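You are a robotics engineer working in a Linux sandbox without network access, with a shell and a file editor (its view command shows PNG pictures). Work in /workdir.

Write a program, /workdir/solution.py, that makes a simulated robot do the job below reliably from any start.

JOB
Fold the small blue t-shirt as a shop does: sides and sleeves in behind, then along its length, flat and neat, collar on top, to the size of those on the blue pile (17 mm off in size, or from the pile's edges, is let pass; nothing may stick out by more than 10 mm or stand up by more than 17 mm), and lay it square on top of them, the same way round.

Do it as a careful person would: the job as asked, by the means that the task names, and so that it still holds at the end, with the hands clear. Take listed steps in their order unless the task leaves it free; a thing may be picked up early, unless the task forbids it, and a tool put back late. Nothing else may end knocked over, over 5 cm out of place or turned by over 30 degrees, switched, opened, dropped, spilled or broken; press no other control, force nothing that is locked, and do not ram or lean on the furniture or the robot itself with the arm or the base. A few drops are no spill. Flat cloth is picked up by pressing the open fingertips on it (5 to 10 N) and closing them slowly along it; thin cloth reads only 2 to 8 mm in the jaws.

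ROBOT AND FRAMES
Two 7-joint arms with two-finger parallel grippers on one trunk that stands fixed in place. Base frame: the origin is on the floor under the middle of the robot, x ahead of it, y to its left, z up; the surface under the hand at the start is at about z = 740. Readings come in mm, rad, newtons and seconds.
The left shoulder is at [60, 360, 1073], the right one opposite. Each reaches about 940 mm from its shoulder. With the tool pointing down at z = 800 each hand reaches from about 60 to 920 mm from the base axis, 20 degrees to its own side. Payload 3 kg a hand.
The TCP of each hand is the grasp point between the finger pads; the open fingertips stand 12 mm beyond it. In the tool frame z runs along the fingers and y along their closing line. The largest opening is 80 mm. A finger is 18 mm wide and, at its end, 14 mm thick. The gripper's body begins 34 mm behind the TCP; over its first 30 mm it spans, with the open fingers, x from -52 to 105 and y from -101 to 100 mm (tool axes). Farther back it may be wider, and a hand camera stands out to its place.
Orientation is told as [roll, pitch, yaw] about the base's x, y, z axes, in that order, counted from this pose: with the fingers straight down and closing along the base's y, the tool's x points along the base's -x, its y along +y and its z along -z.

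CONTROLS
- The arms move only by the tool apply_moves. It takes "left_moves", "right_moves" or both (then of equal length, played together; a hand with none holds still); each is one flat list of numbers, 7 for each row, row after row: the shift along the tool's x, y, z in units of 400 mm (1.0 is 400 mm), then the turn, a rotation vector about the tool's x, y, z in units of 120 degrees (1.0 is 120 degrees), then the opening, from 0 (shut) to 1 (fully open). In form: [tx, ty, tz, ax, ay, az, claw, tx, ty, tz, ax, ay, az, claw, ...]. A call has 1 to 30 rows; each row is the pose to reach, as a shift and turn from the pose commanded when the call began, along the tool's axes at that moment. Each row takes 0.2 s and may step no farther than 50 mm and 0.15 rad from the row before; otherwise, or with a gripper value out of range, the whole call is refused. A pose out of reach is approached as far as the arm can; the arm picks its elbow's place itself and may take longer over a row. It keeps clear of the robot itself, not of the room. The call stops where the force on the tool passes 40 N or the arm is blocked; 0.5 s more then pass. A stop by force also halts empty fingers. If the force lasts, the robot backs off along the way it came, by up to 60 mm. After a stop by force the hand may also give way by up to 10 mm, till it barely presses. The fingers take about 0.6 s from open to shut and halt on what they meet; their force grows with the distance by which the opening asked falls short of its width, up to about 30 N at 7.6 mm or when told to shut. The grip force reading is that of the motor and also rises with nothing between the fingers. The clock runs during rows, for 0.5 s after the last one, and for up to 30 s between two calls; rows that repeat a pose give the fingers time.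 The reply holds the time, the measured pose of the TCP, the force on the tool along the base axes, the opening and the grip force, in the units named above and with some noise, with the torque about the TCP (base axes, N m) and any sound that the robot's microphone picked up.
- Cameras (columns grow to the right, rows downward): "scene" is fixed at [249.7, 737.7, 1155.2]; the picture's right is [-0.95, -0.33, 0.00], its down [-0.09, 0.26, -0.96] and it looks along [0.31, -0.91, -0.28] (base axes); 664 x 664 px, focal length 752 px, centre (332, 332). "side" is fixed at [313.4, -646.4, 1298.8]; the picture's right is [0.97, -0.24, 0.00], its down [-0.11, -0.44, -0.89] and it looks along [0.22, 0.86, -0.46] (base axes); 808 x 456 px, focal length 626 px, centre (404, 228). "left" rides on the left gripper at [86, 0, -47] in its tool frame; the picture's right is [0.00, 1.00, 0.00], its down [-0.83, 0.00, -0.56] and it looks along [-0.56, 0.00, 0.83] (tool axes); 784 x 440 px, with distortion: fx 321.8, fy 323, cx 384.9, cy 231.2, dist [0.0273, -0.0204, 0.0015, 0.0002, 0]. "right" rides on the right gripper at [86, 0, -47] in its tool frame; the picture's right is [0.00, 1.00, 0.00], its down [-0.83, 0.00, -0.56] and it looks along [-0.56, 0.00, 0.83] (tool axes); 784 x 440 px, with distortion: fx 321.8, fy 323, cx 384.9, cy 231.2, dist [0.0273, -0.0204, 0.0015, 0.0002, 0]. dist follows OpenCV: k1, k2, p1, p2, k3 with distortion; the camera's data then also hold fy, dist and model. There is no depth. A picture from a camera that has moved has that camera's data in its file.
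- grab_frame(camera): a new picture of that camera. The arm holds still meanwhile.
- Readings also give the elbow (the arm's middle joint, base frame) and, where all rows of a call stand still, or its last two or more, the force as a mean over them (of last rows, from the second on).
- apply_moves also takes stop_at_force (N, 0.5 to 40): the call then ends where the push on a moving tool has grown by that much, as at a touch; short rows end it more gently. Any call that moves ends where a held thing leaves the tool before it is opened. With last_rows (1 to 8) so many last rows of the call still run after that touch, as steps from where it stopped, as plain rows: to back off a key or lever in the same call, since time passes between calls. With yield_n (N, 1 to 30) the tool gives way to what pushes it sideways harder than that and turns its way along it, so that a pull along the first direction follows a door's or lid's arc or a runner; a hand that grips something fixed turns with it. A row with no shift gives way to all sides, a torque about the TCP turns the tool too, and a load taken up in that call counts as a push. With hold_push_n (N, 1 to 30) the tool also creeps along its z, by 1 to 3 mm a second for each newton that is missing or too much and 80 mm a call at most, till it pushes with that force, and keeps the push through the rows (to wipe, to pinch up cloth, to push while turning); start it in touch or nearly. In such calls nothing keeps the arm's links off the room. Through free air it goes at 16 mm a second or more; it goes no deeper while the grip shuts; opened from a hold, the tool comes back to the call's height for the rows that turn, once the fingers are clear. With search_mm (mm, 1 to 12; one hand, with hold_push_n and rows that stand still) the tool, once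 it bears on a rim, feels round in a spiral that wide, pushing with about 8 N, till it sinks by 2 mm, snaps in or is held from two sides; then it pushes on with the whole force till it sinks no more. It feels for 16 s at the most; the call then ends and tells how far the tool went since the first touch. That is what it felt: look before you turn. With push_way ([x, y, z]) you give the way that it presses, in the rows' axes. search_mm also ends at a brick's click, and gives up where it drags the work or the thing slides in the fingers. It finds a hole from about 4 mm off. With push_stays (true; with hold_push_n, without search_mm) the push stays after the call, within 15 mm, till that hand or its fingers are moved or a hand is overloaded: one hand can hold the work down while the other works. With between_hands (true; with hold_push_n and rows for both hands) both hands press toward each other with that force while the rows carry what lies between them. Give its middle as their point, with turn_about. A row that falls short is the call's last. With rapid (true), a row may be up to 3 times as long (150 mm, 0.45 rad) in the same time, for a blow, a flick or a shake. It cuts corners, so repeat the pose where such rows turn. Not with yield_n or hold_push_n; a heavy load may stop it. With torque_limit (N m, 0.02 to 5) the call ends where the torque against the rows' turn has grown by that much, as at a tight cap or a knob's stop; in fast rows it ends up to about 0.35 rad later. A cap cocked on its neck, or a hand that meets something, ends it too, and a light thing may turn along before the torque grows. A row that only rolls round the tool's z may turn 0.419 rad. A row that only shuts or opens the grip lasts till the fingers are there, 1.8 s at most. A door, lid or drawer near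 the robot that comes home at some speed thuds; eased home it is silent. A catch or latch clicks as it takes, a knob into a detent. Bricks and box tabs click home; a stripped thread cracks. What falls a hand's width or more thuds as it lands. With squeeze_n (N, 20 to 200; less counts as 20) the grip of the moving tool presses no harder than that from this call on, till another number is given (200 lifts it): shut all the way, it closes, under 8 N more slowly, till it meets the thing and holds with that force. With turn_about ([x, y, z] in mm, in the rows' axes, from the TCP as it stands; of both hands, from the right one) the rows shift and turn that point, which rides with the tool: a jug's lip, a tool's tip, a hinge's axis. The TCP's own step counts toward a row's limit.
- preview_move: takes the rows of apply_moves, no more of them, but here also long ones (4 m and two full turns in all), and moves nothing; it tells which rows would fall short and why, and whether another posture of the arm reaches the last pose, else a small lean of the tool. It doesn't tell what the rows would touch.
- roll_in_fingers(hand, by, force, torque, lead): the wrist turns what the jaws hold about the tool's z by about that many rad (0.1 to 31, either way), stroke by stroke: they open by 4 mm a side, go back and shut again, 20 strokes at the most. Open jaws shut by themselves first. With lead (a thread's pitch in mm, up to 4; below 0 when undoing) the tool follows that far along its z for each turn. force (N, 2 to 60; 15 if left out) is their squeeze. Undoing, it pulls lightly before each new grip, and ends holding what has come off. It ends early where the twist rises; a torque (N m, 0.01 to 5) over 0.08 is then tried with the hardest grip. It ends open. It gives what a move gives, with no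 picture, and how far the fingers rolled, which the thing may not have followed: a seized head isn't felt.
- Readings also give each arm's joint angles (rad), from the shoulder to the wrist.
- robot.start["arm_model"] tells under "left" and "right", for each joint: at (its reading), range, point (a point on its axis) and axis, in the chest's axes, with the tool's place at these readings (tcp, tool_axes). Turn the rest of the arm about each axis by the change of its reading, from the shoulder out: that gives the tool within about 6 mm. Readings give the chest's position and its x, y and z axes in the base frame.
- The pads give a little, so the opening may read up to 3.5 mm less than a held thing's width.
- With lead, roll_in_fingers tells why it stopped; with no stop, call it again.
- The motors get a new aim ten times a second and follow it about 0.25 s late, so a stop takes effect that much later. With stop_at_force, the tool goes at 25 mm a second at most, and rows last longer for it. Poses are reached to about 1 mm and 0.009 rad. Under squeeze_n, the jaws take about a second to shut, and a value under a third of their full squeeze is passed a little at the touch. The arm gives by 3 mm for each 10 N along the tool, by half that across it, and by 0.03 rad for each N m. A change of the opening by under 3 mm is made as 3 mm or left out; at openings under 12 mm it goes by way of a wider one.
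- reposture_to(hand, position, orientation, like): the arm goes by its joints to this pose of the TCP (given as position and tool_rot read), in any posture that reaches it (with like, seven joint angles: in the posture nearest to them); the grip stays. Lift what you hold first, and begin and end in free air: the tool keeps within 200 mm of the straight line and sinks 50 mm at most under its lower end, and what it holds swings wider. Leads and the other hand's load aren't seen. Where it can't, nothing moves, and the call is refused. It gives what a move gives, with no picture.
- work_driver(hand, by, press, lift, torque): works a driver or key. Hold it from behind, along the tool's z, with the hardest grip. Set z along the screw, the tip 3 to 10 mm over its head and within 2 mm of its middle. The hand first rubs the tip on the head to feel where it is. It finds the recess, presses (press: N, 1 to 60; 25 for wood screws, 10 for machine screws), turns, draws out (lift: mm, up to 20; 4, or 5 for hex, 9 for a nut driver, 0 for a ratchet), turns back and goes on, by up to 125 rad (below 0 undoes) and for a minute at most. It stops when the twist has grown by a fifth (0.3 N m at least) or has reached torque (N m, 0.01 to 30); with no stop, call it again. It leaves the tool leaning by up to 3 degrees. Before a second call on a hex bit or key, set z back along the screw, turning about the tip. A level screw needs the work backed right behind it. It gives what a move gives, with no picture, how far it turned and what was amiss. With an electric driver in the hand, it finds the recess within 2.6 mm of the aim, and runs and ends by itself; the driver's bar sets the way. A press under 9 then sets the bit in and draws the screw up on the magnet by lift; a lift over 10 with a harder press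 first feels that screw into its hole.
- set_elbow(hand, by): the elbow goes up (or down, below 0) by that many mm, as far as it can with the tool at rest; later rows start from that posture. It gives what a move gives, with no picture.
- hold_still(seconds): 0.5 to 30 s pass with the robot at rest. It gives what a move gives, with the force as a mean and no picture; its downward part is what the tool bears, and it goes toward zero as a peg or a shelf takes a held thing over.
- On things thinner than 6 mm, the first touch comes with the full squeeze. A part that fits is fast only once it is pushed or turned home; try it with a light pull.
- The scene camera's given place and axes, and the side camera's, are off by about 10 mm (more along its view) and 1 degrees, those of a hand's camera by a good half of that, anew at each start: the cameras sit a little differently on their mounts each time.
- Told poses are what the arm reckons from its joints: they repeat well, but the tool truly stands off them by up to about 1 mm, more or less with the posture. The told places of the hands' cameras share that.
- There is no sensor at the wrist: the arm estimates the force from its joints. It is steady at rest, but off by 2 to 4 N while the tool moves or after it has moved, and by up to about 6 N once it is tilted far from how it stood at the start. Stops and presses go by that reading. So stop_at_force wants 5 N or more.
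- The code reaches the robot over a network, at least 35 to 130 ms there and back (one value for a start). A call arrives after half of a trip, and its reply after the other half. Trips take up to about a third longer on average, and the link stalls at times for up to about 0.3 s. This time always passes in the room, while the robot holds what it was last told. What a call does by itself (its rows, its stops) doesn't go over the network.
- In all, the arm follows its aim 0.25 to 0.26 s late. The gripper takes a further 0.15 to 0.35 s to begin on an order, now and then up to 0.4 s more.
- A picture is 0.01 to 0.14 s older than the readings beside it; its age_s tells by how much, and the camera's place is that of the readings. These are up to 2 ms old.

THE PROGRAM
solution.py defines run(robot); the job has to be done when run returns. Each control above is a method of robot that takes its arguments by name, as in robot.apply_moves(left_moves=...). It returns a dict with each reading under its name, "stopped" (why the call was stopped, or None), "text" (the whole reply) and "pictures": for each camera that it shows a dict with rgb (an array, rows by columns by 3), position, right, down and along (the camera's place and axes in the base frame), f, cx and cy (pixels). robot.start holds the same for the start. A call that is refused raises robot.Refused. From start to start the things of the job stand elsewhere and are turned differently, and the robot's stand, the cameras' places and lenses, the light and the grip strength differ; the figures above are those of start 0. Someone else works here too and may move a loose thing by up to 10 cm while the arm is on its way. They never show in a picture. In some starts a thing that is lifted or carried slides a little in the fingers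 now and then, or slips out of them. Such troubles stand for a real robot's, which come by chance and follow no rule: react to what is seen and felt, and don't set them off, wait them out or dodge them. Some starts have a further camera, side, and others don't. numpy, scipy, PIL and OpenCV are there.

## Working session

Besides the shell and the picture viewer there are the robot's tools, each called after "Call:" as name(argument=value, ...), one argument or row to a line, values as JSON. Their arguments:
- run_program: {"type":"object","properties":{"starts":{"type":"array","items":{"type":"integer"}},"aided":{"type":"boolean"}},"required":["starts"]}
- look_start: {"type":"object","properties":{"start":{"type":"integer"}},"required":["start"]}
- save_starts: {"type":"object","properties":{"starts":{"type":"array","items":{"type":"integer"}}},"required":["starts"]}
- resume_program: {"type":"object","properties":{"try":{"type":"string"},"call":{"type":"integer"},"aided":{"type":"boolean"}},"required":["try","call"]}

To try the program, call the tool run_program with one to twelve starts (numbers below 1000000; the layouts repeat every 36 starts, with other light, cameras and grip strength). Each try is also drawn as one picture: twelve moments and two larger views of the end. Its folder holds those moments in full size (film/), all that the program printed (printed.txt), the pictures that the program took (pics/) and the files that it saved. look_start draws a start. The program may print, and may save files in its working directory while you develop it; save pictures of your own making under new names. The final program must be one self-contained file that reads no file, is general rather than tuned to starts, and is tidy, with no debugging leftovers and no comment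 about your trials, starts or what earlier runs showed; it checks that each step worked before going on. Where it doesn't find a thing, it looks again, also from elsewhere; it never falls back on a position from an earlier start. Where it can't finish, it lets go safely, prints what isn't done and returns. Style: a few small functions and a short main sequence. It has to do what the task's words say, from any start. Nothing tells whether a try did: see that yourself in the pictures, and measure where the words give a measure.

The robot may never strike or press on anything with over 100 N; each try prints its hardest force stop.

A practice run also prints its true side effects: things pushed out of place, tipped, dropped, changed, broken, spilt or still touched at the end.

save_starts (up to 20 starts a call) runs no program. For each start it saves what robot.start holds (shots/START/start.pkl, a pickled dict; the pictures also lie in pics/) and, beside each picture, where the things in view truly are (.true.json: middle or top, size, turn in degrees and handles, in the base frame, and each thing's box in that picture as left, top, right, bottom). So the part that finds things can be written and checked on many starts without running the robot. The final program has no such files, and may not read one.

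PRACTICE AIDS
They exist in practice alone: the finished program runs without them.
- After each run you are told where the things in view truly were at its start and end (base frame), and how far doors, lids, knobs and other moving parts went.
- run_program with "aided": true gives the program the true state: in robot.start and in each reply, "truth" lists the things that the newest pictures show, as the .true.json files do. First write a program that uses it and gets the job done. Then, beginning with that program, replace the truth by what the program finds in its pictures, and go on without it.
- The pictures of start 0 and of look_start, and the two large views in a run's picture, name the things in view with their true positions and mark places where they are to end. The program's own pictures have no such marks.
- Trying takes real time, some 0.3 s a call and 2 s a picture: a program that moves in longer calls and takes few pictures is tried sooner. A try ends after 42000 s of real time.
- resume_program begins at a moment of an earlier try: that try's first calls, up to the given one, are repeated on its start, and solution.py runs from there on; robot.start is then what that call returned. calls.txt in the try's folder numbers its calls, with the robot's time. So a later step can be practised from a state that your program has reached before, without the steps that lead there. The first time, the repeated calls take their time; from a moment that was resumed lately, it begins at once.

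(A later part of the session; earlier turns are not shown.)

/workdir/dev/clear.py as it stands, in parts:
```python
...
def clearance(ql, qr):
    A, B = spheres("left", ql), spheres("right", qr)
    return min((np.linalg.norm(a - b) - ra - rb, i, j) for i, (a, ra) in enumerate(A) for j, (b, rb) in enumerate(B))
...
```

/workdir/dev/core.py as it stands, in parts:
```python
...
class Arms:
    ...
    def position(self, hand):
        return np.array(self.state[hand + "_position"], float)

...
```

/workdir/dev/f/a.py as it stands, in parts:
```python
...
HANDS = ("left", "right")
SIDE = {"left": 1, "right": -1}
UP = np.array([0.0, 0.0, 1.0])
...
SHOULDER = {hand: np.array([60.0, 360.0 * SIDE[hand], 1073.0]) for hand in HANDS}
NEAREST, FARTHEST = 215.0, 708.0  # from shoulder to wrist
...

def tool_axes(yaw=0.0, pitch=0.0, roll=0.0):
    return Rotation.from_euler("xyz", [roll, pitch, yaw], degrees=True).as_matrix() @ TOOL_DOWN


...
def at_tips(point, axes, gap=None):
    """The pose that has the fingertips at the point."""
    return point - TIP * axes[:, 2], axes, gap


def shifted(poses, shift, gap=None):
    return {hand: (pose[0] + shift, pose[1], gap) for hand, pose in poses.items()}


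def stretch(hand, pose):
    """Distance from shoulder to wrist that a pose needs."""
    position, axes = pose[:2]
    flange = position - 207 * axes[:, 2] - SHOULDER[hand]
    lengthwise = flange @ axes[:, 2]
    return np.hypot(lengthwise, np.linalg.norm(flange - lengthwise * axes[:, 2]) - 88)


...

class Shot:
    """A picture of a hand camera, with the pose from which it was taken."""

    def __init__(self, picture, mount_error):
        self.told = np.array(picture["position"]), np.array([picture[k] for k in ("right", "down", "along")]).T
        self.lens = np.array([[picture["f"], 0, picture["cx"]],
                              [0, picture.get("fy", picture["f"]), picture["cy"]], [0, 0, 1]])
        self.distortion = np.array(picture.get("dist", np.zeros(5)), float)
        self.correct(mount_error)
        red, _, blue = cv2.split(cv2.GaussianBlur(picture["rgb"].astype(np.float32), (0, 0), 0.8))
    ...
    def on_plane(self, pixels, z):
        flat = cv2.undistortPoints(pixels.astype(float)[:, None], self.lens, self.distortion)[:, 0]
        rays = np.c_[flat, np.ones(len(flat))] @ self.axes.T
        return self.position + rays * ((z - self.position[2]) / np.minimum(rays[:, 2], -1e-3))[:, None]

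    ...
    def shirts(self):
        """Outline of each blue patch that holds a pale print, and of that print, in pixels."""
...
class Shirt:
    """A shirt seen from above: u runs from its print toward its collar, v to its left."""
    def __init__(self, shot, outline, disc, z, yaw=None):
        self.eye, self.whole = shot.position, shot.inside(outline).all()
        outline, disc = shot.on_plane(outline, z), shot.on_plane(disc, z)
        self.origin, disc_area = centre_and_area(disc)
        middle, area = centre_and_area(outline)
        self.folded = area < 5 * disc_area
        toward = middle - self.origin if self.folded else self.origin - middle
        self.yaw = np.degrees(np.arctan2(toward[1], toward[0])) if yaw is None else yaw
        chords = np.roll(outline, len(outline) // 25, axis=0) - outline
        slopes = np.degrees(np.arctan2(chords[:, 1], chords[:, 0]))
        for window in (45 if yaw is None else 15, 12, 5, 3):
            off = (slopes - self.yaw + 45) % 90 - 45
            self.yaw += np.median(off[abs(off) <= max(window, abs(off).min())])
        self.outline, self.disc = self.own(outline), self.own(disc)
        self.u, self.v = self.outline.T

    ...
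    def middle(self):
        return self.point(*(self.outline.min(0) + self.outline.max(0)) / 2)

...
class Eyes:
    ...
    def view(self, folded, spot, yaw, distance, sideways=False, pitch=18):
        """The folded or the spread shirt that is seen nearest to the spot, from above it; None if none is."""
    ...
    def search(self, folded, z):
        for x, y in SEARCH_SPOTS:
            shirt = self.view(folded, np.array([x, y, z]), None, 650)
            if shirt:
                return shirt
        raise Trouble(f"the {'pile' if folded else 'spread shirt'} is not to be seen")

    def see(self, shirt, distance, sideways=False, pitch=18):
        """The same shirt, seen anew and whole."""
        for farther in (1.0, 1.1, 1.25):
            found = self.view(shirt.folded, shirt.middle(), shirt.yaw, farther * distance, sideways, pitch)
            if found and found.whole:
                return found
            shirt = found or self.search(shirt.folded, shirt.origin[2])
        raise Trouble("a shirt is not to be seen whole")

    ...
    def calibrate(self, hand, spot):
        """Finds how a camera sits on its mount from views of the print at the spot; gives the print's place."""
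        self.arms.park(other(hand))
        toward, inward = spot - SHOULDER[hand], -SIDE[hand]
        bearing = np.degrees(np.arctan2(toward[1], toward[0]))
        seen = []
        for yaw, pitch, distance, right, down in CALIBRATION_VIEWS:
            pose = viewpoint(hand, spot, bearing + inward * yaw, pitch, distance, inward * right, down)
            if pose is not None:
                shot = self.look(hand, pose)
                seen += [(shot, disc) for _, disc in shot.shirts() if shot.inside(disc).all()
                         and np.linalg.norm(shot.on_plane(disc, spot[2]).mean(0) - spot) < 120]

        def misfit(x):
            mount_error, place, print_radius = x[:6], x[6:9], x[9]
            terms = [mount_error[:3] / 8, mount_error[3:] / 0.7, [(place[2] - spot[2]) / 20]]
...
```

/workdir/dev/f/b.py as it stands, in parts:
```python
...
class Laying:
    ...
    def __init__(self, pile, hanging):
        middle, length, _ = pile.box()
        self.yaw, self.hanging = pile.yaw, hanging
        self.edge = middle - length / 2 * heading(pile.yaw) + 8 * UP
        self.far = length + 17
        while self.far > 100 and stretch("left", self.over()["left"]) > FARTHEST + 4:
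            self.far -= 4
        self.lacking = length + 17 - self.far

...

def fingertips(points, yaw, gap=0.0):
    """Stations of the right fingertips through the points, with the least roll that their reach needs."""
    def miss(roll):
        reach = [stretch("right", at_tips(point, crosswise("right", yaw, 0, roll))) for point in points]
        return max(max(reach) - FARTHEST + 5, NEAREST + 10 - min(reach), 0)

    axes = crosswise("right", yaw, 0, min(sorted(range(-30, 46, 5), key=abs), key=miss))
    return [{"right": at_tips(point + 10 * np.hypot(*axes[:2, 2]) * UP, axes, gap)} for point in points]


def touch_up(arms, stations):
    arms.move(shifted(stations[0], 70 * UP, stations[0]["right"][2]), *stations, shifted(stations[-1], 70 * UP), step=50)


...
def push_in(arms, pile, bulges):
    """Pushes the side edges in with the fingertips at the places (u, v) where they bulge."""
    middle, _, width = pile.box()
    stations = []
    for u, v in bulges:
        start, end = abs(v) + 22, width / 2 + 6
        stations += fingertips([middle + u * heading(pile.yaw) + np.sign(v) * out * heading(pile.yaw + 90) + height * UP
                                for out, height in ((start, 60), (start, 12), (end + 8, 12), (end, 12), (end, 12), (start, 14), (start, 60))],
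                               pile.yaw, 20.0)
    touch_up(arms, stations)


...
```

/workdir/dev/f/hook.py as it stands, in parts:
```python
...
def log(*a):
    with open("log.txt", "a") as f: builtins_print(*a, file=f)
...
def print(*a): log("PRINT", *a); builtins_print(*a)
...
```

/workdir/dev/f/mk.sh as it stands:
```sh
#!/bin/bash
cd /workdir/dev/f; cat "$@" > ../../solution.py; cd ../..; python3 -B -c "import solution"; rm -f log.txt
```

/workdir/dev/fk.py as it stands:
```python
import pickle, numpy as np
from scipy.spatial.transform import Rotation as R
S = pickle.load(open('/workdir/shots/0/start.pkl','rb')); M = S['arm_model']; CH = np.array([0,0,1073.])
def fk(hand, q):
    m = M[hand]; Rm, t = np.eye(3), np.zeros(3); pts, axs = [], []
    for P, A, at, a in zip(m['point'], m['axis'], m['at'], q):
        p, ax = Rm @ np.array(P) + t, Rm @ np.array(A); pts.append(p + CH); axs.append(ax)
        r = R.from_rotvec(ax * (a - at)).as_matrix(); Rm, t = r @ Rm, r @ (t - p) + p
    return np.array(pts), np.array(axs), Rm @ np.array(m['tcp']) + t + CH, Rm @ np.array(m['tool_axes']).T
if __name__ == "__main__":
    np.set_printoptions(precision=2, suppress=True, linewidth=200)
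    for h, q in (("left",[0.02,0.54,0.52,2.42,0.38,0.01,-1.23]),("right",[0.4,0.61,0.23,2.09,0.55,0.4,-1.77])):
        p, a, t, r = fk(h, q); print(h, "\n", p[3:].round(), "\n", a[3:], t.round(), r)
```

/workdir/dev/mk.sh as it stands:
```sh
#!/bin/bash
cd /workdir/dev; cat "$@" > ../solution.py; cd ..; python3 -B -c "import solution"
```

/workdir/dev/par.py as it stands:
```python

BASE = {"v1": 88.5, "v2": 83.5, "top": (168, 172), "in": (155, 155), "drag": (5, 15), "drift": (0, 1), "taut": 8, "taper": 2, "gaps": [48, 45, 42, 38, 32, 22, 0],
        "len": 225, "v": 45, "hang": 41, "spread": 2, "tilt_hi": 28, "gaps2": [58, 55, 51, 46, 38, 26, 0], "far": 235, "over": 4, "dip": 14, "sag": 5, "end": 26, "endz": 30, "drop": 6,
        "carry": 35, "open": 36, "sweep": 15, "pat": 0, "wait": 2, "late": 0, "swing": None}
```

```bash
cd /workdir/dev/f; python3 - <<'EOF'
a=open('a.py').read(); b=open('b.py').read()
def rep(s,o,n):
    assert s.count(o)==1,o
    return s.replace(o,n)
a=rep(a,'''        toward = middle - self.origin if self.folded else self.origin - middle
        self.yaw = np.degrees(np.arctan2(toward[1], toward[0])) if yaw is None else yaw
        chords = np.roll(outline, len(outline) // 25, axis=0) - outline
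        slopes = np.degrees(np.arctan2(chords[:, 1], chords[:, 0]))
        for window in (45 if yaw is None else 15, 12, 5, 3):
            off = (slopes - self.yaw + 45) % 90 - 45
            self.yaw += np.median(off[abs(off) <= max(window, abs(off).min())])
''','''        to_collar = middle - self.origin if self.folded else self.origin - middle
        self.yaw = square_yaw(outline, bearing(to_collar) if yaw is None else yaw)
''')
a=rep(a,'''class Shot:
''','''def square_yaw(outline, guess):
    """The heading, within 45 degrees of the guess, to which most of the outline is parallel or square."""
    slopes = bearing((np.roll(outline, len(outline) // 25, axis=0) - outline).T)

    def deviations(yaw):
        off = (slopes - yaw + 45) % 90 - 45
        return off[abs(off) < 4]

    yaw = max(guess + np.arange(-44, 45), key=lambda yaw: np.sum(4 - abs(deviations(yaw))))
    return yaw + np.median(deviations(yaw))


class Shot:
''')
a=rep(a,'''def tool_axes(''','''def bearing(direction):
    return np.degrees(np.arctan2(direction[1], direction[0]))


def tool_axes(''')
a=rep(a,'''        toward, inward = spot - SHOULDER[hand], -SIDE[hand]
        bearing = np.degrees(np.arctan2(toward[1], toward[0]))
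''','''        ahead, inward = bearing(spot - SHOULDER[hand]), -SIDE[hand]
''')
a=rep(a,"bearing + inward * yaw","ahead + inward * yaw")
a=rep(a,'''            if shirt:
                return shirt
''','''            if shirt and not shirt.whole:
                shirt = self.view(folded, shirt.middle(), None, 650)
            if shirt and shirt.whole:
                return shirt
''')
a=rep(a,'''        for farther in (1.0, 1.1, 1.25):
            found = self.view(shirt.folded, shirt.middle(), shirt.yaw, farther * distance, sideways, pitch)
            if found and found.whole:
                return found
            shirt = found or self.search(shirt.folded, shirt.origin[2])
''','''        spot = shirt.middle()
        for farther in (1.0, 1.1, 1.25):
            found = self.view(shirt.folded, spot, shirt.yaw, farther * distance, sideways, pitch)
            if found and found.whole:
                return found
            spot = (found or self.search(shirt.folded, spot[2])).middle()
''')
b=rep(b,b[b.index("def fingertips"):b.index("def touch_up")],'''def fingertips(points, yaw):
    """Stations of the right hand's shut fingertips through the points, pointing back where those are near."""
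    def room(pitch):
        return min(NEAREST + 10, *(stretch("right", at_tips(point, tool_axes(yaw, pitch))) for point in points))

    axes = tool_axes(yaw, max(range(0, 31, 5), key=room))
    return [{"right": at_tips(point + 9 * abs(axes[2, 0]) * UP, axes, 0.0)} for point in points]


''')
b=rep(b,'shifted(stations[0], 70 * UP, stations[0]["right"][2])','shifted(stations[0], 70 * UP, 0.0)')
b=rep(b,"pile.yaw, 20.0)","pile.yaw)")
b=rep(b,"start, end = abs(v) + 22, width / 2 + 6","start, end = abs(v) + 24, width / 2 + 12")
open('a.py','w').write(a); open('b.py','w').write(b)
EOF
./mk.sh a.py b.py hook.py; cd /workdir; cat > /tmp/t.py <<'EOF'
import numpy as np, glob, json, re
exec(open('/workdir/dev/f/a.py').read()+open('/workdir/dev/f/b.py').read())
def load(f):
    d=json.load(open(f[:-4]+'.json')); d['rgb']=cv2.imread(f)[:,:,::-1]; return d
for d in sorted(glob.glob('runs/019*')):
    T=open(d+'/log.txt').read()
    old=re.findall(r"yaw[= ](-?[\d.]+)",T)
    err={h:np.array(eval(re.search(r"calib %s \d (\[.*?\])"%h,T).group(1))[:6]) for h in HANDS}
    out=[]
    for f in sorted(glob.glob(d+'/pics/*_left.png')+glob.glob(d+'/pics/*_right.png'))[2:]:
        h=f.split('_')[-1][:-4]; s=Shot(load(f),err[h])
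        if s.position[2]<1050: continue
        for o,di in s.shirts():
            c=Shirt(s,o,di,744)
            if c.whole: out.append("%s%s%.1f"%(f.split('/')[-1][1:3],'p' if c.folded else 's',c.yaw))
    print(d[-8:],old,*out[:2],"..",*[o for o in out[2:] if int(o[:2])>14][:9])
EOF
python3 /tmp/t.py
```

```text
9_start0 ['24.6', '18.9', '18.4', '17.4'] 23p25.1 27p24.5 .. 52s19.0 84s17.4 15p24.2 17p20.9 19p23.3
start122 ['-15.1', '2.7', '2.7', '2.6'] 04s2.7 04p-16.0 .. 27p-15.5 31p-15.2 51s2.7 51p-16.1 83s2.6 15p-15.2 17p-15.5 19p-15.3
_start17 ['22.9', '12.7', '12.8', '12.4'] 28p22.8 53s12.7 .. 85s12.4 15p20.2 19p21.3
_start19 ['-22.2', '3.9', '4.7', '4.2'] 04p-22.9 04s3.9 .. 27p-23.1 30p-22.8 53s3.9 85s4.2 15p-25.9 19p-25.6
9_start3 ['-19.0', '-1.2', '-1.0', '-2.1'] 03p-20.2 03s-1.3 .. 23p-20.7 27p-19.0 51p-20.5 51s-1.2 83s-2.1 18p-23.3
_start37 ['-29.6', '-2.0', '-1.9', '-3.4'] 03s-1.6 03p-29.7 .. 21p-30.1 25p-28.2 50s-2.0 50p-31.5 66p-30.6 82s-3.4 17p-31.5
_start42 ['3.1', '2.9', '2.1', '1.4'] 26p2.5 30p4.4 .. 55s2.9 87s1.4 17p2.2 21p1.8
_start46 ['3.1', '17.4', '16.6', '16.0'] 23p3.1 27p3.1 .. 51s17.4 83s16.0 15p4.8 17p3.2
_start54 ['-15.3', '9.8', '9.1', '9.6'] 03s10.0 03p-15.5 .. 23p-15.3 27p-15.3 51s9.8 84s9.6 16p-20.6 18p-20.1
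_start55 ['-23.6', '4.3', '5.5', '5.2'] 03p-24.5 03s4.3 .. 23p-24.2 27p-23.5 49s4.3 65s5.5 81s5.2 99p-23.8 15p-26.0
9_start8 ['15.5', '0.5', '1.2', '-0.3'] 03s0.5 03p15.4 .. 23p13.2 27p15.5 52s0.5 52p12.5 84s-0.3 18p14.3
_start86 ['-15.4', '2.5', '2.3', '2.0'] 03s2.6 03p-18.0 .. 26p-15.5 30p-15.4 49s2.5 49p-16.4 65p-17.3 81s2.0 15p-22.5 17p-22.0
```

```bash
cd /workdir; cat > /tmp/t.py <<'EOF'
import numpy as np, glob, json, re
exec(open('/workdir/dev/f/a.py').read()+open('/workdir/dev/f/b.py').read())
def load(f):
    d=json.load(open(f[:-4]+'.json')); d['rgb']=cv2.imread(f)[:,:,::-1]; return d
R=[]
for d in sorted(glob.glob('runs/01[789]*')):
    T=open(d+'/log.txt').read(); n=int(d.split('start')[-1])%36
    try: err=np.array(eval(re.search(r"calib right \d (\[.*?\])",T).group(1))[:6])
    except: continue
    tj=glob.glob(f'shots/{n}/pics/*.true.json')
    tr=[t for f in tj for t in (lambda j: j if isinstance(j,list) else j.get('things',[]))(json.load(open(f))) if t['name'].startswith('folded') and t['centre'][2]>760]
    if not tr: continue
    fs=[f for f in sorted(glob.glob(d+'/pics/*_right.png')) if 20<int(f.split('/')[-1].split('_')[0])<34]
    s=Shot(load(fs[-1]),err)
    for o,di in s.shirts():
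        c=Shirt(s,o,di,774)
        if not c.folded: continue
        ol=s.on_plane(o,774); row=[c.yaw]
        for k,w in ((25,8),(25,15),(10,5),(10,10)):
            sl=bearing((np.roll(ol,len(ol)//k,axis=0)-ol).T); y=c.yaw
            for _ in range(2):
                off=(sl-y+45)%90-45; y+=np.median(off[abs(off)<w])
            row.append(y)
        R.append(np.array(row)-(tr[0]['yaw']+90))
R=np.array(R); print(len(R),R.mean(0).round(2),R.std(0).round(2),abs(R).max(0).round(2))
EOF
python3 /tmp/t.py
```

```text
39 [ -9.83  -9.98  -9.75 -10.19 -10.26] [28.4  28.3  27.92 28.07 28.25] [99.7  99.67 98.06 99.75 99.77]
```

```bash
cd /workdir; sed -i 's/^R=np.array(R);/R=np.array(R); R=R[abs(R[:,0])<10];/' /tmp/t.py; python3 /tmp/t.py
```

```text
34 [0.77 0.59 0.62 0.3  0.29] [0.53 0.42 0.41 0.33 0.32] [1.85 1.6  1.6  1.04 1.04]
```

```bash
cd /workdir/dev/f; python3 - <<'EOF'
a=open('a.py').read()
o=a[a.index("    slopes = bearing("):a.index("class Shot:")]
a=a.replace(o,'''    slopes = bearing((np.roll(outline, len(outline) // 12, axis=0) - outline).T)

    def deviations(yaw, window):
        off = (slopes - yaw + 45) % 90 - 45
        return off[abs(off) < window]

    yaw = max(guess + np.arange(-44, 45), key=lambda yaw: np.sum(4 - abs(deviations(yaw, 4))))
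    return yaw + np.median(deviations(yaw, 8))


''')
open('a.py','w').write(a)
EOF
./mk.sh a.py b.py hook.py; cd /workdir; python3 /tmp/t.py
```

```text
34 [0.58 0.56 0.59 0.31 0.3 ] [0.31 0.41 0.41 0.32 0.31] [1.22 1.6  1.6  1.04 1.04]
```

Call:
run_program(
  starts=[550,551,557,554,546,541,543,549,552,556,559,544],
)

```text
start 550: the program ran to its end; ended at 255 s after 139 calls; force stops 1, the hardest at 48 N; side effects: none; picture: runs/021_start550/film.png
truly, at the start (base frame, mm): small blue t-shirt middle [538.0, 20.0, 742.0], its own corners (two of the hem, then the upper outer ends) [[267.0, 111.0, 742.0], [366.0, -208.0, 742.0], [722.0, -187.0, 743.0], [573.0, 295.0, 743.0]], the middle of its top edge [732.0, 80.0, 742.0], 100% lying open; price card middle [682.0, -420.0, 769.0], turned -90.0 degrees; card holder middle [684.0, -420.0, 760.0], turned -90.0 degrees; folded blue t-shirt middle [407.0, -341.0, 771.0], turned -87.0 degrees; folded blue t-shirt middle [418.0, -335.0, 750.0], turned -90.0 degrees
truly, at the end (base frame, mm): small blue t-shirt middle [395.0, -339.0, 793.0], its own corners (two of the hem, then the upper outer ends) [[475.0, -314.0, 792.0], [489.0, -368.0, 788.0], [434.0, -284.0, 802.0], [424.0, -354.0, 790.0]], the middle of its top edge [509.0, -326.0, 783.0], 28% lying open; price card middle [682.0, -420.0, 769.0], turned -90.0 degrees; card holder middle [684.0, -420.0, 760.0], turned -90.0 degrees; folded blue t-shirt middle [407.0, -341.0, 771.0], turned -87.0 degrees; folded blue t-shirt middle [418.0, -335.0, 750.0], turned -90.0 degrees
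neaten: a move was stopped (stopped in row 8 (right hand): the force on the tool passed its limit at 48 N (the readings are from after the stop); the commanded pose is now the measured one)
Done: the shirt lies folded on the pile.

start 551: the program ran to its end; ended at 233 s after 128 calls; force stops 1, the hardest at 45 N; side effects: none; picture: runs/021_start551/film.png
truly, at the start (base frame, mm): small blue t-shirt middle [546.0, 101.0, 742.0], its own corners (two of the hem, then the upper outer ends) [[283.0, 211.0, 742.0], [358.0, -113.0, 742.0], [714.0, -120.0, 743.0], [601.0, 372.0, 743.0]], the middle of its top edge [744.0, 146.0, 742.0], 100% lying open; price card middle [682.0, -320.0, 769.0], turned -90.0 degrees; card holder middle [684.0, -320.0, 760.0], turned -90.0 degrees; folded blue t-shirt middle [427.0, -350.0, 771.0], turned -92.0 degrees; folded blue t-shirt middle [437.0, -349.0, 750.0], turned -95.0 degrees
truly, at the end (base frame, mm): small blue t-shirt middle [419.0, -350.0, 794.0], its own corners (two of the hem, then the upper outer ends) [[511.0, -334.0, 793.0], [499.0, -412.0, 784.0], [453.0, -298.0, 795.0], [463.0, -374.0, 794.0]], the middle of its top edge [534.0, -349.0, 783.0], 28% lying open; price card middle [682.0, -320.0, 769.0], turned -90.0 degrees; card holder middle [684.0, -320.0, 760.0], turned -90.0 degrees; folded blue t-shirt middle [427.0, -350.0, 771.0], turned -92.0 degrees; folded blue t-shirt middle [437.0, -349.0, 750.0], turned -95.0 degrees
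neaten: a move was stopped (stopped in row 9 (right hand): the force on the tool passed its limit at 45 N (the readings are from after the stop) (hand on the other arm); the commanded pose is now the measured one)
Done: the shirt lies folded on the pile.

start 557: the program ran to its end; ended at 252 s after 133 calls; force stops 1, the hardest at 53 N; side effects: none; picture: runs/021_start557/film.png
truly, at the start (base frame, mm): small blue t-shirt middle [537.0, 48.0, 742.0], its own corners (two of the hem, then the upper outer ends) [[275.0, 160.0, 742.0], [347.0, -165.0, 742.0], [703.0, -174.0, 743.0], [595.0, 319.0, 743.0]], the middle of its top edge [735.0, 91.0, 742.0], 100% lying open; price card middle [682.0, -420.0, 769.0], turned -90.0 degrees; folded blue t-shirt middle [424.0, -377.0, 771.0], turned -68.0 degrees; card holder middle [684.0, -420.0, 760.0], turned -90.0 degrees; folded blue t-shirt middle [432.0, -370.0, 750.0], turned -71.0 degrees
truly, at the end (base frame, mm): small blue t-shirt middle [414.0, -380.0, 793.0], its own corners (two of the hem, then the upper outer ends) [[493.0, -310.0, 788.0], [515.0, -376.0, 789.0], [429.0, -316.0, 797.0], [466.0, -373.0, 789.0]], the middle of its top edge [519.0, -337.0, 783.0], 28% lying open; price card middle [682.0, -420.0, 769.0], turned -90.0 degrees; card holder middle [684.0, -420.0, 760.0], turned -90.0 degrees; folded blue t-shirt middle [424.0, -377.0, 771.0], turned -68.0 degrees; folded blue t-shirt middle [432.0, -370.0, 750.0], turned -71.0 degrees
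neaten: a move was stopped (stopped in row 8 (left hand): the force on the tool passed its limit at 53 N (the readings are from after the stop) (hand on the other arm); the commanded pose is now the measured one)
Done: the shirt lies folded on the pile.

start 554: the program ran to its end; ended at 245 s after 133 calls; force stops 1, the hardest at 44 N; side effects: none; picture: runs/021_start554/film.png
truly, at the start (base frame, mm): small blue t-shirt middle [577.0, -83.0, 742.0], its own corners (two of the hem, then the upper outer ends) [[338.0, 72.0, 742.0], [354.0, -260.0, 742.0], [704.0, -329.0, 743.0], [679.0, 175.0, 743.0]], the middle of its top edge [780.0, -73.0, 742.0], 100% lying open; folded blue t-shirt middle [497.0, -461.0, 771.0], turned -107.0 degrees; folded blue t-shirt middle [507.0, -460.0, 750.0], turned -109.0 degrees; price card middle [732.0, -470.0, 769.0], turned -90.0 degrees; card holder middle [734.0, -470.0, 760.0], turned -90.0 degrees
truly, at the end (base frame, mm): small blue t-shirt middle [485.0, -455.0, 794.0], its own corners (two of the hem, then the upper outer ends) [[578.0, -462.0, 786.0], [565.0, -500.0, 785.0], [539.0, -415.0, 798.0], [507.0, -469.0, 794.0]], the middle of its top edge [594.0, -483.0, 783.0], 27% lying open; folded blue t-shirt middle [497.0, -461.0, 771.0], turned -107.0 degrees; price card middle [732.0, -470.0, 769.0], turned -90.0 degrees; folded blue t-shirt middle [507.0, -460.0, 750.0], turned -109.0 degrees; card holder middle [734.0, -470.0, 760.0], turned -90.0 degrees
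neaten: a move was stopped (stopped in row 15 (right hand): the force on the tool passed its limit at 44 N (the readings are from after the stop) (hand on the other arm); the commanded pose is now the measured one)
Done: the shirt lies folded on the pile.

start 546: the program ran to its end; ended at 255 s after 139 calls; force stops 1, the hardest at 48 N; side effects: none; picture: runs/021_start546/film.png
truly, at the start (base frame, mm): small blue t-shirt middle [515.0, -31.0, 742.0], its own corners (two of the hem, then the upper outer ends) [[276.0, 125.0, 742.0], [291.0, -207.0, 742.0], [641.0, -277.0, 743.0], [618.0, 227.0, 743.0]], the middle of its top edge [718.0, -21.0, 742.0], 100% lying open; price card middle [682.0, -420.0, 769.0], turned -90.0 degrees; card holder middle [684.0, -420.0, 760.0], turned -90.0 degrees; folded blue t-shirt middle [386.0, -425.0, 771.0], turned -87.0 degrees; folded blue t-shirt middle [397.0, -419.0, 750.0], turned -89.0 degrees
truly, at the end (base frame, mm): small blue t-shirt middle [373.0, -427.0, 793.0], its own corners (two of the hem, then the upper outer ends) [[476.0, -395.0, 787.0], [476.0, -451.0, 791.0], [406.0, -368.0, 795.0], [407.0, -430.0, 791.0]], the middle of its top edge [485.0, -424.0, 783.0], 27% lying open; price card middle [682.0, -420.0, 769.0], turned -90.0 degrees; card holder middle [684.0, -420.0, 760.0], turned -90.0 degrees; folded blue t-shirt middle [386.0, -425.0, 771.0], turned -87.0 degrees; folded blue t-shirt middle [397.0, -419.0, 750.0], turned -89.0 degrees
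neaten: a move was stopped (stopped in row 7 (right hand): the force on the tool passed its limit at 48 N (the readings are from after the stop) (hand on the other arm); the commanded pose is now the measured one)
Done: the shirt lies folded on the pile.

start 541: the program ran to its end; ended at 251 s after 138 calls; force stops 1, the hardest at 40 N; side effects: none; picture: runs/021_start541/film.png
truly, at the start (base frame, mm): small blue t-shirt middle [524.0, 143.0, 742.0], its own corners (two of the hem, then the upper outer ends) [[298.0, 317.0, 742.0], [287.0, -16.0, 742.0], [630.0, -113.0, 743.0], [647.0, 391.0, 743.0]], the middle of its top edge [727.0, 136.0, 742.0], 100% lying open; price card middle [682.0, -320.0, 769.0], turned -90.0 degrees; card holder middle [684.0, -320.0, 760.0], turned -90.0 degrees; folded blue t-shirt middle [473.0, -349.0, 771.0], turned -120.0 degrees; folded blue t-shirt middle [482.0, -346.0, 750.0], turned -122.0 degrees
truly, at the end (base frame, mm): small blue t-shirt middle [458.0, -343.0, 793.0], its own corners (two of the hem, then the upper outer ends) [[553.0, -380.0, 787.0], [528.0, -428.0, 787.0], [517.0, -319.0, 795.0], [479.0, -387.0, 795.0]], the middle of its top edge [553.0, -400.0, 783.0], 28% lying open; price card middle [682.0, -320.0, 769.0], turned -90.0 degrees; folded blue t-shirt middle [473.0, -349.0, 771.0], turned -120.0 degrees; card holder middle [684.0, -320.0, 760.0], turned -90.0 degrees; folded blue t-shirt middle [482.0, -346.0, 750.0], turned -122.0 degrees
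neaten: a hand did not get where it was sent
Done: the shirt lies folded on the pile.

start 543: the program ran to its end; ended at 269 s after 142 calls; force stops 1, the hardest at 44 N; side effects: none; picture: runs/021_start543/film.png
truly, at the start (base frame, mm): small blue t-shirt middle [521.0, 35.0, 742.0], its own corners (two of the hem, then the upper outer ends) [[293.0, 206.0, 742.0], [286.0, -127.0, 742.0], [631.0, -220.0, 743.0], [641.0, 285.0, 743.0]], the middle of its top edge [724.0, 31.0, 742.0], 100% lying open; folded blue t-shirt middle [412.0, -348.0, 771.0], turned -110.0 degrees; price card middle [682.0, -370.0, 769.0], turned -90.0 degrees; folded blue t-shirt middle [421.0, -345.0, 750.0], turned -112.0 degrees; card holder middle [684.0, -370.0, 760.0], turned -90.0 degrees
truly, at the end (base frame, mm): small blue t-shirt middle [404.0, -347.0, 793.0], its own corners (two of the hem, then the upper outer ends) [[504.0, -357.0, 790.0], [487.0, -412.0, 786.0], [454.0, -309.0, 797.0], [443.0, -376.0, 793.0]], the middle of its top edge [508.0, -395.0, 783.0], 29% lying open; price card middle [682.0, -370.0, 769.0], turned -90.0 degrees; card holder middle [684.0, -370.0, 760.0], turned -90.0 degrees; folded blue t-shirt middle [412.0, -348.0, 771.0], turned -110.0 degrees; folded blue t-shirt middle [421.0, -345.0, 750.0], turned -112.0 degrees
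neaten: a move was stopped (stopped in row 10 (right hand): the force on the tool passed its limit at 44 N (the readings are from after the stop) (hand on the other arm); the commanded pose is now the measured one)
Done: the shirt lies folded on the pile.

start 549: the program ran to its end; ended at 275 s after 138 calls; force stops 1, the hardest at 40 N; side effects: none; picture: runs/021_start549/film.png
truly, at the start (base frame, mm): small blue t-shirt middle [593.0, -65.0, 742.0], its own corners (two of the hem, then the upper outer ends) [[338.0, 62.0, 742.0], [391.0, -266.0, 742.0], [745.0, -295.0, 742.0], [666.0, 202.0, 742.0]], the middle of its top edge [793.0, -33.0, 742.0], 100% lying open; folded blue t-shirt middle [494.0, -485.0, 771.0], turned -80.0 degrees; folded blue t-shirt middle [505.0, -473.0, 750.0], turned -83.0 degrees; price card middle [732.0, -470.0, 769.0], turned -90.0 degrees
truly, at the end (base frame, mm): small blue t-shirt middle [483.0, -487.0, 793.0], its own corners (two of the hem, then the upper outer ends) [[578.0, -447.0, 788.0], [582.0, -503.0, 791.0], [522.0, -436.0, 796.0], [535.0, -515.0, 792.0]], the middle of its top edge [592.0, -472.0, 784.0], 27% lying open; folded blue t-shirt middle [494.0, -485.0, 771.0], turned -80.0 degrees; price card middle [732.0, -470.0, 769.0], turned -90.0 degrees; folded blue t-shirt middle [505.0, -473.0, 750.0], turned -83.0 degrees; card holder middle [734.0, -470.0, 760.0], turned -90.0 degrees
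neaten: a move was stopped (stopped in row 11 (left hand): the force on the tool passed its limit at 40 N (the readings are from after the stop) (hand on the other arm); the commanded pose is now the measured one)
Done: the shirt lies folded on the pile.

start 552: the program ran to its end; ended at 261 s after 134 calls; force stops 1, the hardest at 40 N; side effects: none; picture: runs/021_start552/film.png
truly, at the start (base frame, mm): small blue t-shirt middle [519.0, 111.0, 742.0], its own corners (two of the hem, then the upper outer ends) [[264.0, 239.0, 742.0], [317.0, -90.0, 742.0], [672.0, -120.0, 742.0], [592.0, 378.0, 743.0]], the middle of its top edge [719.0, 143.0, 742.0], 100% lying open; folded blue t-shirt middle [473.0, -371.0, 771.0], turned -99.0 degrees; folded blue t-shirt middle [483.0, -373.0, 750.0], turned -102.0 degrees; price card middle [682.0, -320.0, 769.0], turned -90.0 degrees; card holder middle [684.0, -320.0, 760.0], turned -90.0 degrees
truly, at the end (base frame, mm): small blue t-shirt middle [464.0, -366.0, 794.0], its own corners (two of the hem, then the upper outer ends) [[555.0, -366.0, 790.0], [549.0, -405.0, 788.0], [516.0, -320.0, 795.0], [513.0, -377.0, 796.0]], the middle of its top edge [578.0, -387.0, 783.0], 27% lying open; folded blue t-shirt middle [473.0, -371.0, 771.0], turned -99.0 degrees; price card middle [682.0, -320.0, 769.0], turned -90.0 degrees; folded blue t-shirt middle [483.0, -373.0, 750.0], turned -102.0 degrees; card holder middle [684.0, -320.0, 760.0], turned -90.0 degrees
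neaten: a move was stopped (stopped in row 10 (right hand): the force on the tool passed its limit at 40 N (the readings are from after the stop) (hand on the other arm); the commanded pose is now the measured one)
Done: the shirt lies folded on the pile.

start 556: the program ran to its end; ended at 275 s after 148 calls; force stops 1, the hardest at 46 N; side effects: none; picture: runs/021_start556/film.png
truly, at the start (base frame, mm): small blue t-shirt middle [490.0, -21.0, 742.0], its own corners (two of the hem, then the upper outer ends) [[243.0, 121.0, 742.0], [277.0, -211.0, 742.0], [630.0, -260.0, 743.0], [578.0, 241.0, 742.0]], the middle of its top edge [692.0, 0.0, 742.0], 100% lying open; folded blue t-shirt middle [491.0, -398.0, 771.0], turned -61.0 degrees; folded blue t-shirt middle [497.0, -393.0, 750.0], turned -64.0 degrees; price card middle [682.0, -420.0, 769.0], turned -90.0 degrees; card holder middle [684.0, -420.0, 760.0], turned -90.0 degrees
truly, at the end (base frame, mm): small blue t-shirt middle [479.0, -401.0, 793.0], its own corners (two of the hem, then the upper outer ends) [[542.0, -316.0, 791.0], [584.0, -384.0, 787.0], [490.0, -338.0, 795.0], [508.0, -399.0, 789.0]], the middle of its top edge [584.0, -351.0, 783.0], 29% lying open; price card middle [682.0, -420.0, 769.0], turned -90.0 degrees; folded blue t-shirt middle [491.0, -398.0, 771.0], turned -61.0 degrees; card holder middle [684.0, -420.0, 760.0], turned -90.0 degrees; folded blue t-shirt middle [497.0, -393.0, 750.0], turned -64.0 degrees
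neaten: a move was stopped (stopped in row 9 (left hand): the force on the tool passed its limit at 46 N (the readings are from after the stop) (hand on the other arm); the commanded pose is now the measured one)
Done: the shirt lies folded on the pile.

start 559: the program ran to its end; ended at 239 s after 134 calls; force stops 1, the hardest at 45 N; side effects: none; picture: runs/021_start559/film.png
truly, at the start (base frame, mm): small blue t-shirt middle [555.0, -32.0, 742.0], its own corners (two of the hem, then the upper outer ends) [[313.0, 119.0, 742.0], [335.0, -213.0, 742.0], [686.0, -276.0, 743.0], [653.0, 228.0, 743.0]], the middle of its top edge [758.0, -18.0, 742.0], 100% lying open; folded blue t-shirt middle [424.0, -451.0, 771.0], turned -114.0 degrees; price card middle [682.0, -420.0, 769.0], turned -90.0 degrees; folded blue t-shirt middle [433.0, -446.0, 750.0], turned -116.0 degrees; card holder middle [684.0, -420.0, 760.0], turned -90.0 degrees
truly, at the end (base frame, mm): small blue t-shirt middle [412.0, -443.0, 793.0], its own corners (two of the hem, then the upper outer ends) [[510.0, -472.0, 786.0], [485.0, -494.0, 790.0], [467.0, -403.0, 802.0], [439.0, -465.0, 791.0]], the middle of its top edge [518.0, -485.0, 783.0], 28% lying open; price card middle [682.0, -420.0, 769.0], turned -90.0 degrees; card holder middle [684.0, -420.0, 760.0], turned -90.0 degrees; folded blue t-shirt middle [424.0, -451.0, 771.0], turned -114.0 degrees; folded blue t-shirt middle [433.0, -446.0, 750.0], turned -116.0 degrees
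neaten: a move was stopped (stopped in row 11 (right hand): the force on the tool passed its limit at 45 N (the readings are from after the stop); the commanded pose is now the measured one)
Done: the shirt lies folded on the pile.

start 544: the program ran to its end; ended at 261 s after 137 calls; force stops 1, the hardest at 43 N; side effects: none; picture: runs/021_start544/film.png
truly, at the start (base frame, mm): small blue t-shirt middle [560.0, 6.0, 742.0], its own corners (two of the hem, then the upper outer ends) [[312.0, 146.0, 742.0], [348.0, -185.0, 742.0], [702.0, -232.0, 743.0], [645.0, 269.0, 743.0]], the middle of its top edge [762.0, 28.0, 742.0], 100% lying open; folded blue t-shirt middle [496.0, -421.0, 771.0], turned -82.0 degrees; folded blue t-shirt middle [508.0, -411.0, 750.0], turned -85.0 degrees; price card middle [682.0, -420.0, 769.0], turned -90.0 degrees; card holder middle [684.0, -420.0, 760.0], turned -90.0 degrees
truly, at the end (base frame, mm): small blue t-shirt middle [482.0, -421.0, 793.0], its own corners (two of the hem, then the upper outer ends) [[578.0, -401.0, 789.0], [576.0, -429.0, 794.0], [521.0, -358.0, 798.0], [532.0, -452.0, 791.0]], the middle of its top edge [592.0, -393.0, 786.0], 27% lying open; price card middle [682.0, -420.0, 769.0], turned -90.0 degrees; folded blue t-shirt middle [496.0, -421.0, 771.0], turned -82.0 degrees; card holder middle [684.0, -420.0, 760.0], turned -90.0 degrees; folded blue t-shirt middle [508.0, -411.0, 750.0], turned -85.0 degrees
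neaten: a hand did not get where it was sent
Done: the shirt lies folded on the pile.
```

```bash
cd /workdir; cat runs/021_start550/log.txt | cut -c1-210; for d in runs/021_*; do echo "== ${d#runs/021_start} $(grep -E 'laid' $d/log.txt | cut -c1-13)"; grep -E "OUTLINE|PUSHED|VIEW" $d/log.txt | cut -c1-120; done
```

```text
start 550
VIEW #3 cut [ 525. -110.  744.] 650
VIEW #6 cut [534.  16. 744.] 650
calib right [3.9, 3.7, 12.5, 0.6, -0.1, -0.1] [590.8, 33.9, 745.0]
calib left [-0.9, 1.7, -2.8, 0.0, -0.6, -0.0] [588.7, 36.1, 745.4]
SEE #50 o=[ 362. -343.  778.] yaw=2.9 u=[-62 153] v=[-90 97] L [94. 97. 97. 97. 96.] R [85. 87. 89. 88. 86.]
SEE #53 o=[ 361. -343.  778.] yaw=3.5 u=[-63 154] v=[-91 86] L [82. 84. 85. 86. 86.] R [86. 87. 90. 91. 90.]
SEE #56 o=[ 360. -342.  775.] yaw=3.3 u=[-63 156] v=[-92 88] L [81. 85. 86. 87. 88.] R [87. 88. 91. 92. 91.]
SEE #59 o=[590.  34. 745.] yaw=17.2 u=[-284 160] v=[-256 257] L [165. 165. 165. 239. 149.] R [163. 163. 164. 240. 147.]
FOLLOW #62 same best 607 here 607 else 433 at -3 3 0
pinched  #65 t=97 rt=389 | l [677. 154. 754.] w=4.2 | r [312.  39. 755.] w=5.3
SEE #73 o=[579.  67. 745.] yaw=16.5 u=[-285 158] v=[-250 84] L [77. 79. 80. 82. 83.] R [158. 159. 160. 231. 143.]
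SEE #76 o=[578.  67. 745.] yaw=16.3 u=[-284 157] v=[-251 84] L [76. 78. 80. 83. 83.] R [160. 160. 161. 232. 148.]
FOLLOW #79 same best 621 here 621 else 442 at -3 6 0
pinched  #82 t=124 rt=728 | l [706.  38. 754.] w=4.6 | r [342. -66. 755.] w=4.6
SEE #90 o=[580.  65. 745.] yaw=16.4 u=[-289 155] v=[-94 85] L [77. 77. 81. 83. 84.] R [87. 90. 90. 90. 94.]
SEE #93 o=[ 360. -342.  775.] yaw=3.5 u=[-63 155] v=[-92 88] L [82. 85. 86. 87. 87.] R [87. 89. 91. 92. 91.]
SEE #96 o=[578.  65. 745.] yaw=16.5 u=[-292 158] v=[-93 87] L [81. 79. 83. 85. 86.] R [87. 88. 89. 89. 93.]
REPOSTURE right [-0.6, 0.57, 1.09, 2.2, -0.27, 0.63, -1.25]
FOLLOW #101 same best 524 here 524 else 466 at 3 0 0
pinched  #104 t=170 rt=1225 | l [501.  87. 759.] w=7.0 | r [528.  -0. 758.] w=7.0
FOLLOW #108 same best 517 here 517 else 280 at 0 0 0
laid far=235 #110 t=181 rt=1586 | l [ 321. -295.  822.] w=6.8 | r [ 329. -398.  824.] w=6.6
let go   #113 t=186 rt=1683 | l [ 402. -291.  974.] w=35.9 | r [ 408. -393.  975.] w=35.9
PILE [407.1, -341.9, 774.5] 176.8 x 217.8 yaw 3.5
NOTE #114 apply_moves ['right : row 8 (row 8: the arm would meet the other arm; short by 9.0 mm and 0.087 rad)', 'stops so far: 1, the hardest at 48 N', 'stopped in row 8 (right hand): the force on the tool pas
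PRINT neaten: a move was stopped (stopped in row 8 (right hand): the force on the tool passed its limit at 48 N (the readings are from after the stop); the commanded pose is now the measured one)
NOTE #115 apply_moves ['stops so far: 1, the hardest at 48 N']
NOTE #116 reposture_to ['stops so far: 1, the hardest at 48 N']
REPOSTURE right [-0.18, 0.05, -0.02, 2.12, 0.0, 0.97, -0.2]
NOTE #117 apply_moves ['stops so far: 1, the hardest at 48 N']
NOTE #118 apply_moves ['stops so far: 1, the hardest at 48 N']
NOTE #119 apply_moves ['stops so far: 1, the hardest at 48 N']
NOTE #120 apply_moves ['stops so far: 1, the hardest at 48 N']
patted   #120 t=222 rt=2149 | l [ 593.  472. 1034.] w=77.9 | r [ 349. -275.  910.] w=0.0
NOTE #121 apply_moves ['stops so far: 1, the hardest at 48 N']
NOTE #122 apply_moves ['stops so far: 1, the hardest at 48 N']
SEE #123 o=[ 367. -342.  795.] yaw=3.5 u=[-78 158] v=[-94 94] L [89. 87. 90. 93. 89.] R [91. 91. 94. 94. 93.]
OUTLINE #123 L 93 89 93 97 90 R 89 90 92 91 91 near -118 far 118 max 97 92
NOTE #124 apply_moves ['stops so far: 1, the hardest at 48 N']
PUSHED #124 [[25, 97], [70, 97]]
NOTE #125 apply_moves ['stops so far: 1, the hardest at 48 N']
NOTE #126 apply_moves ['stops so far: 1, the hardest at 48 N']
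SEE #127 o=[ 367. -342.  795.] yaw=3.3 u=[-78 159] v=[-94 92] L [89. 86. 91. 92. 88.] R [91. 92. 93. 93. 92.]
OUTLINE #127 L 94 88 93 94 89 R 90 90 92 92 91 near -118 far 118 max 94 92
PRINT Done: the shirt lies folded on the pile.
NOTE #128 apply_moves ['stops so far: 1, the hardest at 48 N']
NOTE #129 apply_moves ['stops so far: 1, the hardest at 48 N']
NOTE #131 apply_moves ['stops so far: 1, the hardest at 48 N']
NOTE #133 apply_moves ['stops so far: 1, the hardest at 48 N']
NOTE #135 apply_moves ['stops so far: 1, the hardest at 48 N']
NOTE #137 apply_moves ['stops so far: 1, the hardest at 48 N']
NOTE #139 apply_moves ['stops so far: 1, the hardest at 48 N']
end      #139 t=255 rt=2230 | l [ 600.  470. 1030.] w=77.9 | r [ 600. -470. 1031.] w=80.1
== 541 laid far=234 
OUTLINE #117 L 89 87 89 90 88 R 92 95 98 99 98 near -118 far 107 max 90 99
PUSHED #119 [[-25, -98], [25, -99], [70, -99]]
OUTLINE #122 L 89 87 89 89 87 R 92 94 96 94 90 near -118 far 107 max 89 96
PUSHED #123 [[-25, -96], [25, -96]]
OUTLINE #126 L 88 87 89 89 87 R 92 94 96 95 92 near -119 far 107 max 90 96
== 543 laid far=235 
OUTLINE #120 L 92 90 91 91 90 R 89 93 97 101 100 near -113 far 117 max 92 101
PUSHED #122 [[-25, -97], [25, -101], [70, -101]]
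OUTLINE #125 L 92 90 90 92 90 R 89 94 96 99 96 near -114 far 117 max 92 99
PUSHED #127 [[-25, -96], [25, -99], [70, -98]]
OUTLINE #130 L 91 91 91 91 90 R 89 93 95 98 95 near -113 far 117 max 92 98
== 544 laid far=236 
OUTLINE #116 L 90 92 98 99 96 R 85 87 88 87 86 near -120 far 114 max 99 89
PUSHED #118 [[-25, 98], [25, 99], [70, 99]]
OUTLINE #121 L 89 91 94 97 88 R 85 87 88 87 86 near -120 far 115 max 97 89
PUSHED #122 [[25, 97], [70, 97]]
OUTLINE #125 L 90 91 94 96 88 R 85 86 88 88 87 near -120 far 115 max 96 89
== 546 laid far=233 
OUTLINE #119 L 90 85 84 86 84 R 87 88 93 97 95 near -116 far 111 max 91 97
PUSHED #120 [[25, -97], [70, -97]]
OUTLINE #123 L 91 85 84 86 83 R 87 88 92 94 92 near -116 far 112 max 91 94
PUSHED #124 [[25, -94], [70, -94]]
OUTLINE #127 L 91 85 84 86 84 R 87 88 92 94 92 near -116 far 112 max 91 94
== 549 laid far=222 
OUTLINE #116 L 85 86 89 92 91 R 87 92 98 99 97 near -115 far 110 max 92 99
PUSHED #118 [[-25, -98], [25, -99], [70, -99]]
OUTLINE #121 L 86 86 90 92 91 R 87 93 98 96 93 near -115 far 111 max 92 98
PUSHED #123 [[-25, -98], [25, -98], [70, -96]]
OUTLINE #126 L 86 85 90 92 92 R 87 93 97 95 93 near -115 far 110 max 92 97
== 550 laid far=235 
VIEW #3 cut [ 525. -110.  744.] 650
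VIEW #6 cut [534.  16. 744.] 650
OUTLINE #123 L 93 89 93 97 90 R 89 90 92 91 91 near -118 far 118 max 97 92
PUSHED #124 [[25, 97], [70, 97]]
OUTLINE #127 L 94 88 93 94 89 R 90 90 92 92 91 near -118 far 118 max 94 92
== 551 laid far=235 
OUTLINE #116 L 89 88 91 92 91 R 88 90 92 93 91 near -113 far 117 max 92 93
== 552 laid far=235 
OUTLINE #118 L 93 88 89 86 85 R 83 84 91 94 94 near -116 far 118 max 93 95
PUSHED #119 [[70, -95]]
OUTLINE #122 L 93 88 89 86 85 R 84 85 91 94 93 near -116 far 118 max 93 94
== 554 laid far=171 
OUTLINE #117 L 88 89 92 95 96 R 88 89 90 89 87 near -118 far 113 max 96 90
PUSHED #118 [[25, 95], [70, 96]]
OUTLINE #121 L 88 89 92 92 91 R 88 89 90 89 88 near -119 far 113 max 92 90
== 556 laid far=232 
VIEW #3 cut [ 525. -110.  744.] 650
VIEW #43 cut [ 525. -110.  745.] 650
OUTLINE #126 L 88 90 95 99 100 R 91 92 93 94 93 near -116 far 113 max 100 94
PUSHED #128 [[-25, 95], [25, 99], [70, 100], [25, -94]]
OUTLINE #131 L 88 90 94 96 96 R 91 92 93 93 94 near -117 far 113 max 96 94
PUSHED #132 [[25, 96], [70, 96]]
OUTLINE #135 L 87 90 93 95 95 R 91 92 93 93 93 near -116 far 113 max 96 94
== 557 laid far=236 
OUTLINE #117 L 87 84 91 94 94 R 86 89 92 96 96 near -117 far 117 max 95 97
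PUSHED #118 [[25, -97], [70, -97]]
OUTLINE #121 L 87 85 91 94 94 R 86 89 91 95 93 near -117 far 116 max 95 95
== 559 laid far=222 
OUTLINE #118 L 89 91 94 95 96 R 88 88 87 88 86 near -116 far 115 max 96 88
PUSHED #119 [[25, 95], [70, 96]]
OUTLINE #122 L 88 90 93 93 93 R 88 88 87 89 86 near -116 far 114 max 93 89
```

```bash
cd /workdir; for d in runs/021_*; do echo "${d#runs/021_start} $(grep FOLLOW $d/log.txt | sed -E 's/FOLLOW #[0-9]+ //; s/best //; s/here //; s/else //' | tr '\n' '|')"; done; grep -h NOTE runs/021_*/log.txt | grep -v -E "force on the tool|^NOTE #[0-9]+ apply_moves \['stops so far: 1'\]$" | sed -E 's/NOTE #[0-9]+ //; s/[0-9]+(\.[0-9]+)?/N/g' | cut -c1-150 | sort | uniq -c | sort -rn | head -12
cd dev; cat > cl2.py <<'EOF'
import sys,glob,numpy as np
from clear import clearance
for d in sorted(glob.glob('/workdir/runs/'+sys.argv[1]+'*')):
    J=np.loadtxt(d+'/joints.txt'); c=[(clearance(r[1:8],r[8:15]),int(r[0])) for r in J]
    print(d.split('start')[-1],["%.0f(%d,%d)#%d"%(*x,n) for x,n in sorted(c)[:3]])
EOF
python3 cl2.py 021
```

```text
541 same 560 560 434 at 0 0 0|same 564 564 424 at 0 3 0|same 553 553 474 at 0 0 0|same 347 347 205 at 3 0 0|
543 same 622 622 420 at 0 0 0|same 618 618 439 at 0 3 0|same 495 495 437 at 6 0 0|same 387 387 269 at -3 0 0|
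544 same 608 608 446 at 0 0 0|same 576 576 457 at 0 0 0|same 578 578 468 at 0 0 0|same 447 447 267 at 0 0 2|
546 same 624 624 494 at -3 3 0|same 644 644 447 at 0 3 0|same 575 575 469 at 0 0 0|same 547 547 312 at 0 0 0|
549 same 501 501 379 at -3 0 0|same 521 521 398 at -3 0 0|same 488 488 375 at 0 -3 0|same 212 212 160 at -3 3 -2|
550 same 607 607 433 at -3 3 0|same 621 621 442 at -3 6 0|same 524 524 466 at 3 0 0|same 517 517 280 at 0 0 0|
551 same 574 574 421 at 0 -3 0|same 585 585 427 at 0 3 0|same 513 513 448 at 3 -3 0|same 513 513 302 at 0 0 0|
552 same 636 636 441 at -3 0 0|same 643 643 444 at 0 3 0|same 534 534 426 at 0 0 0|same 394 394 241 at 0 -3 0|
554 same 587 587 446 at -3 3 0|same 640 640 450 at 0 0 0|same 606 606 501 at 3 0 0|same 245 239 138 at -3 6 -6|
556 same 609 609 453 at 0 0 0|same 599 599 428 at 0 0 0|same 569 569 477 at 3 -3 0|same 516 516 288 at 3 0 2|
557 same 633 633 440 at 0 -3 0|same 649 649 457 at -3 3 0|same 577 577 490 at 6 0 0|same 532 532 291 at 0 3 0|
559 same 538 538 413 at 0 0 0|same 576 576 443 at 0 -3 -2|same 541 541 447 at 3 0 0|same 150 150 111 at 0 3 -2|
    228 apply_moves ['stops so far: N, the hardest at N N']
     14 reposture_to ['stops so far: N, the hardest at N N']
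      4 apply_moves ['right : row N (row N: the arm would meet the other arm; short by N mm and N rad)', 'stops so far: N, the hardest at N N']
      3 apply_moves ['right : row N (row N: the arm would meet the other arm; short by N mm and N rad)']
541 ['23(5,8)#62', '26(0,7)#107', '26(0,7)#106']
543 ['34(0,9)#111', '47(0,7)#110', '53(0,7)#100']
544 ['49(0,0)#96', '52(0,0)#95', '56(0,0)#94']
546 ['56(0,0)#100', '56(0,0)#99', '59(9,9)#110']
549 ['-7(8,3)#79', '7(8,3)#58', '26(8,3)#69']
550 ['36(0,0)#103', '36(0,0)#104', '40(0,0)#102']
551 ['42(0,0)#96', '46(0,0)#95', '52(0,0)#106']
552 ['35(0,9)#109', '40(0,7)#98', '40(0,7)#97']
554 ['39(8,3)#58', '41(8,3)#79', '56(0,9)#108']
556 ['46(0,0)#106', '47(0,0)#105', '47(7,0)#114']
557 ['36(7,0)#108', '42(0,0)#98', '42(0,0)#97']
559 ['40(0,9)#109', '44(8,3)#81', '50(0,0)#104']
```

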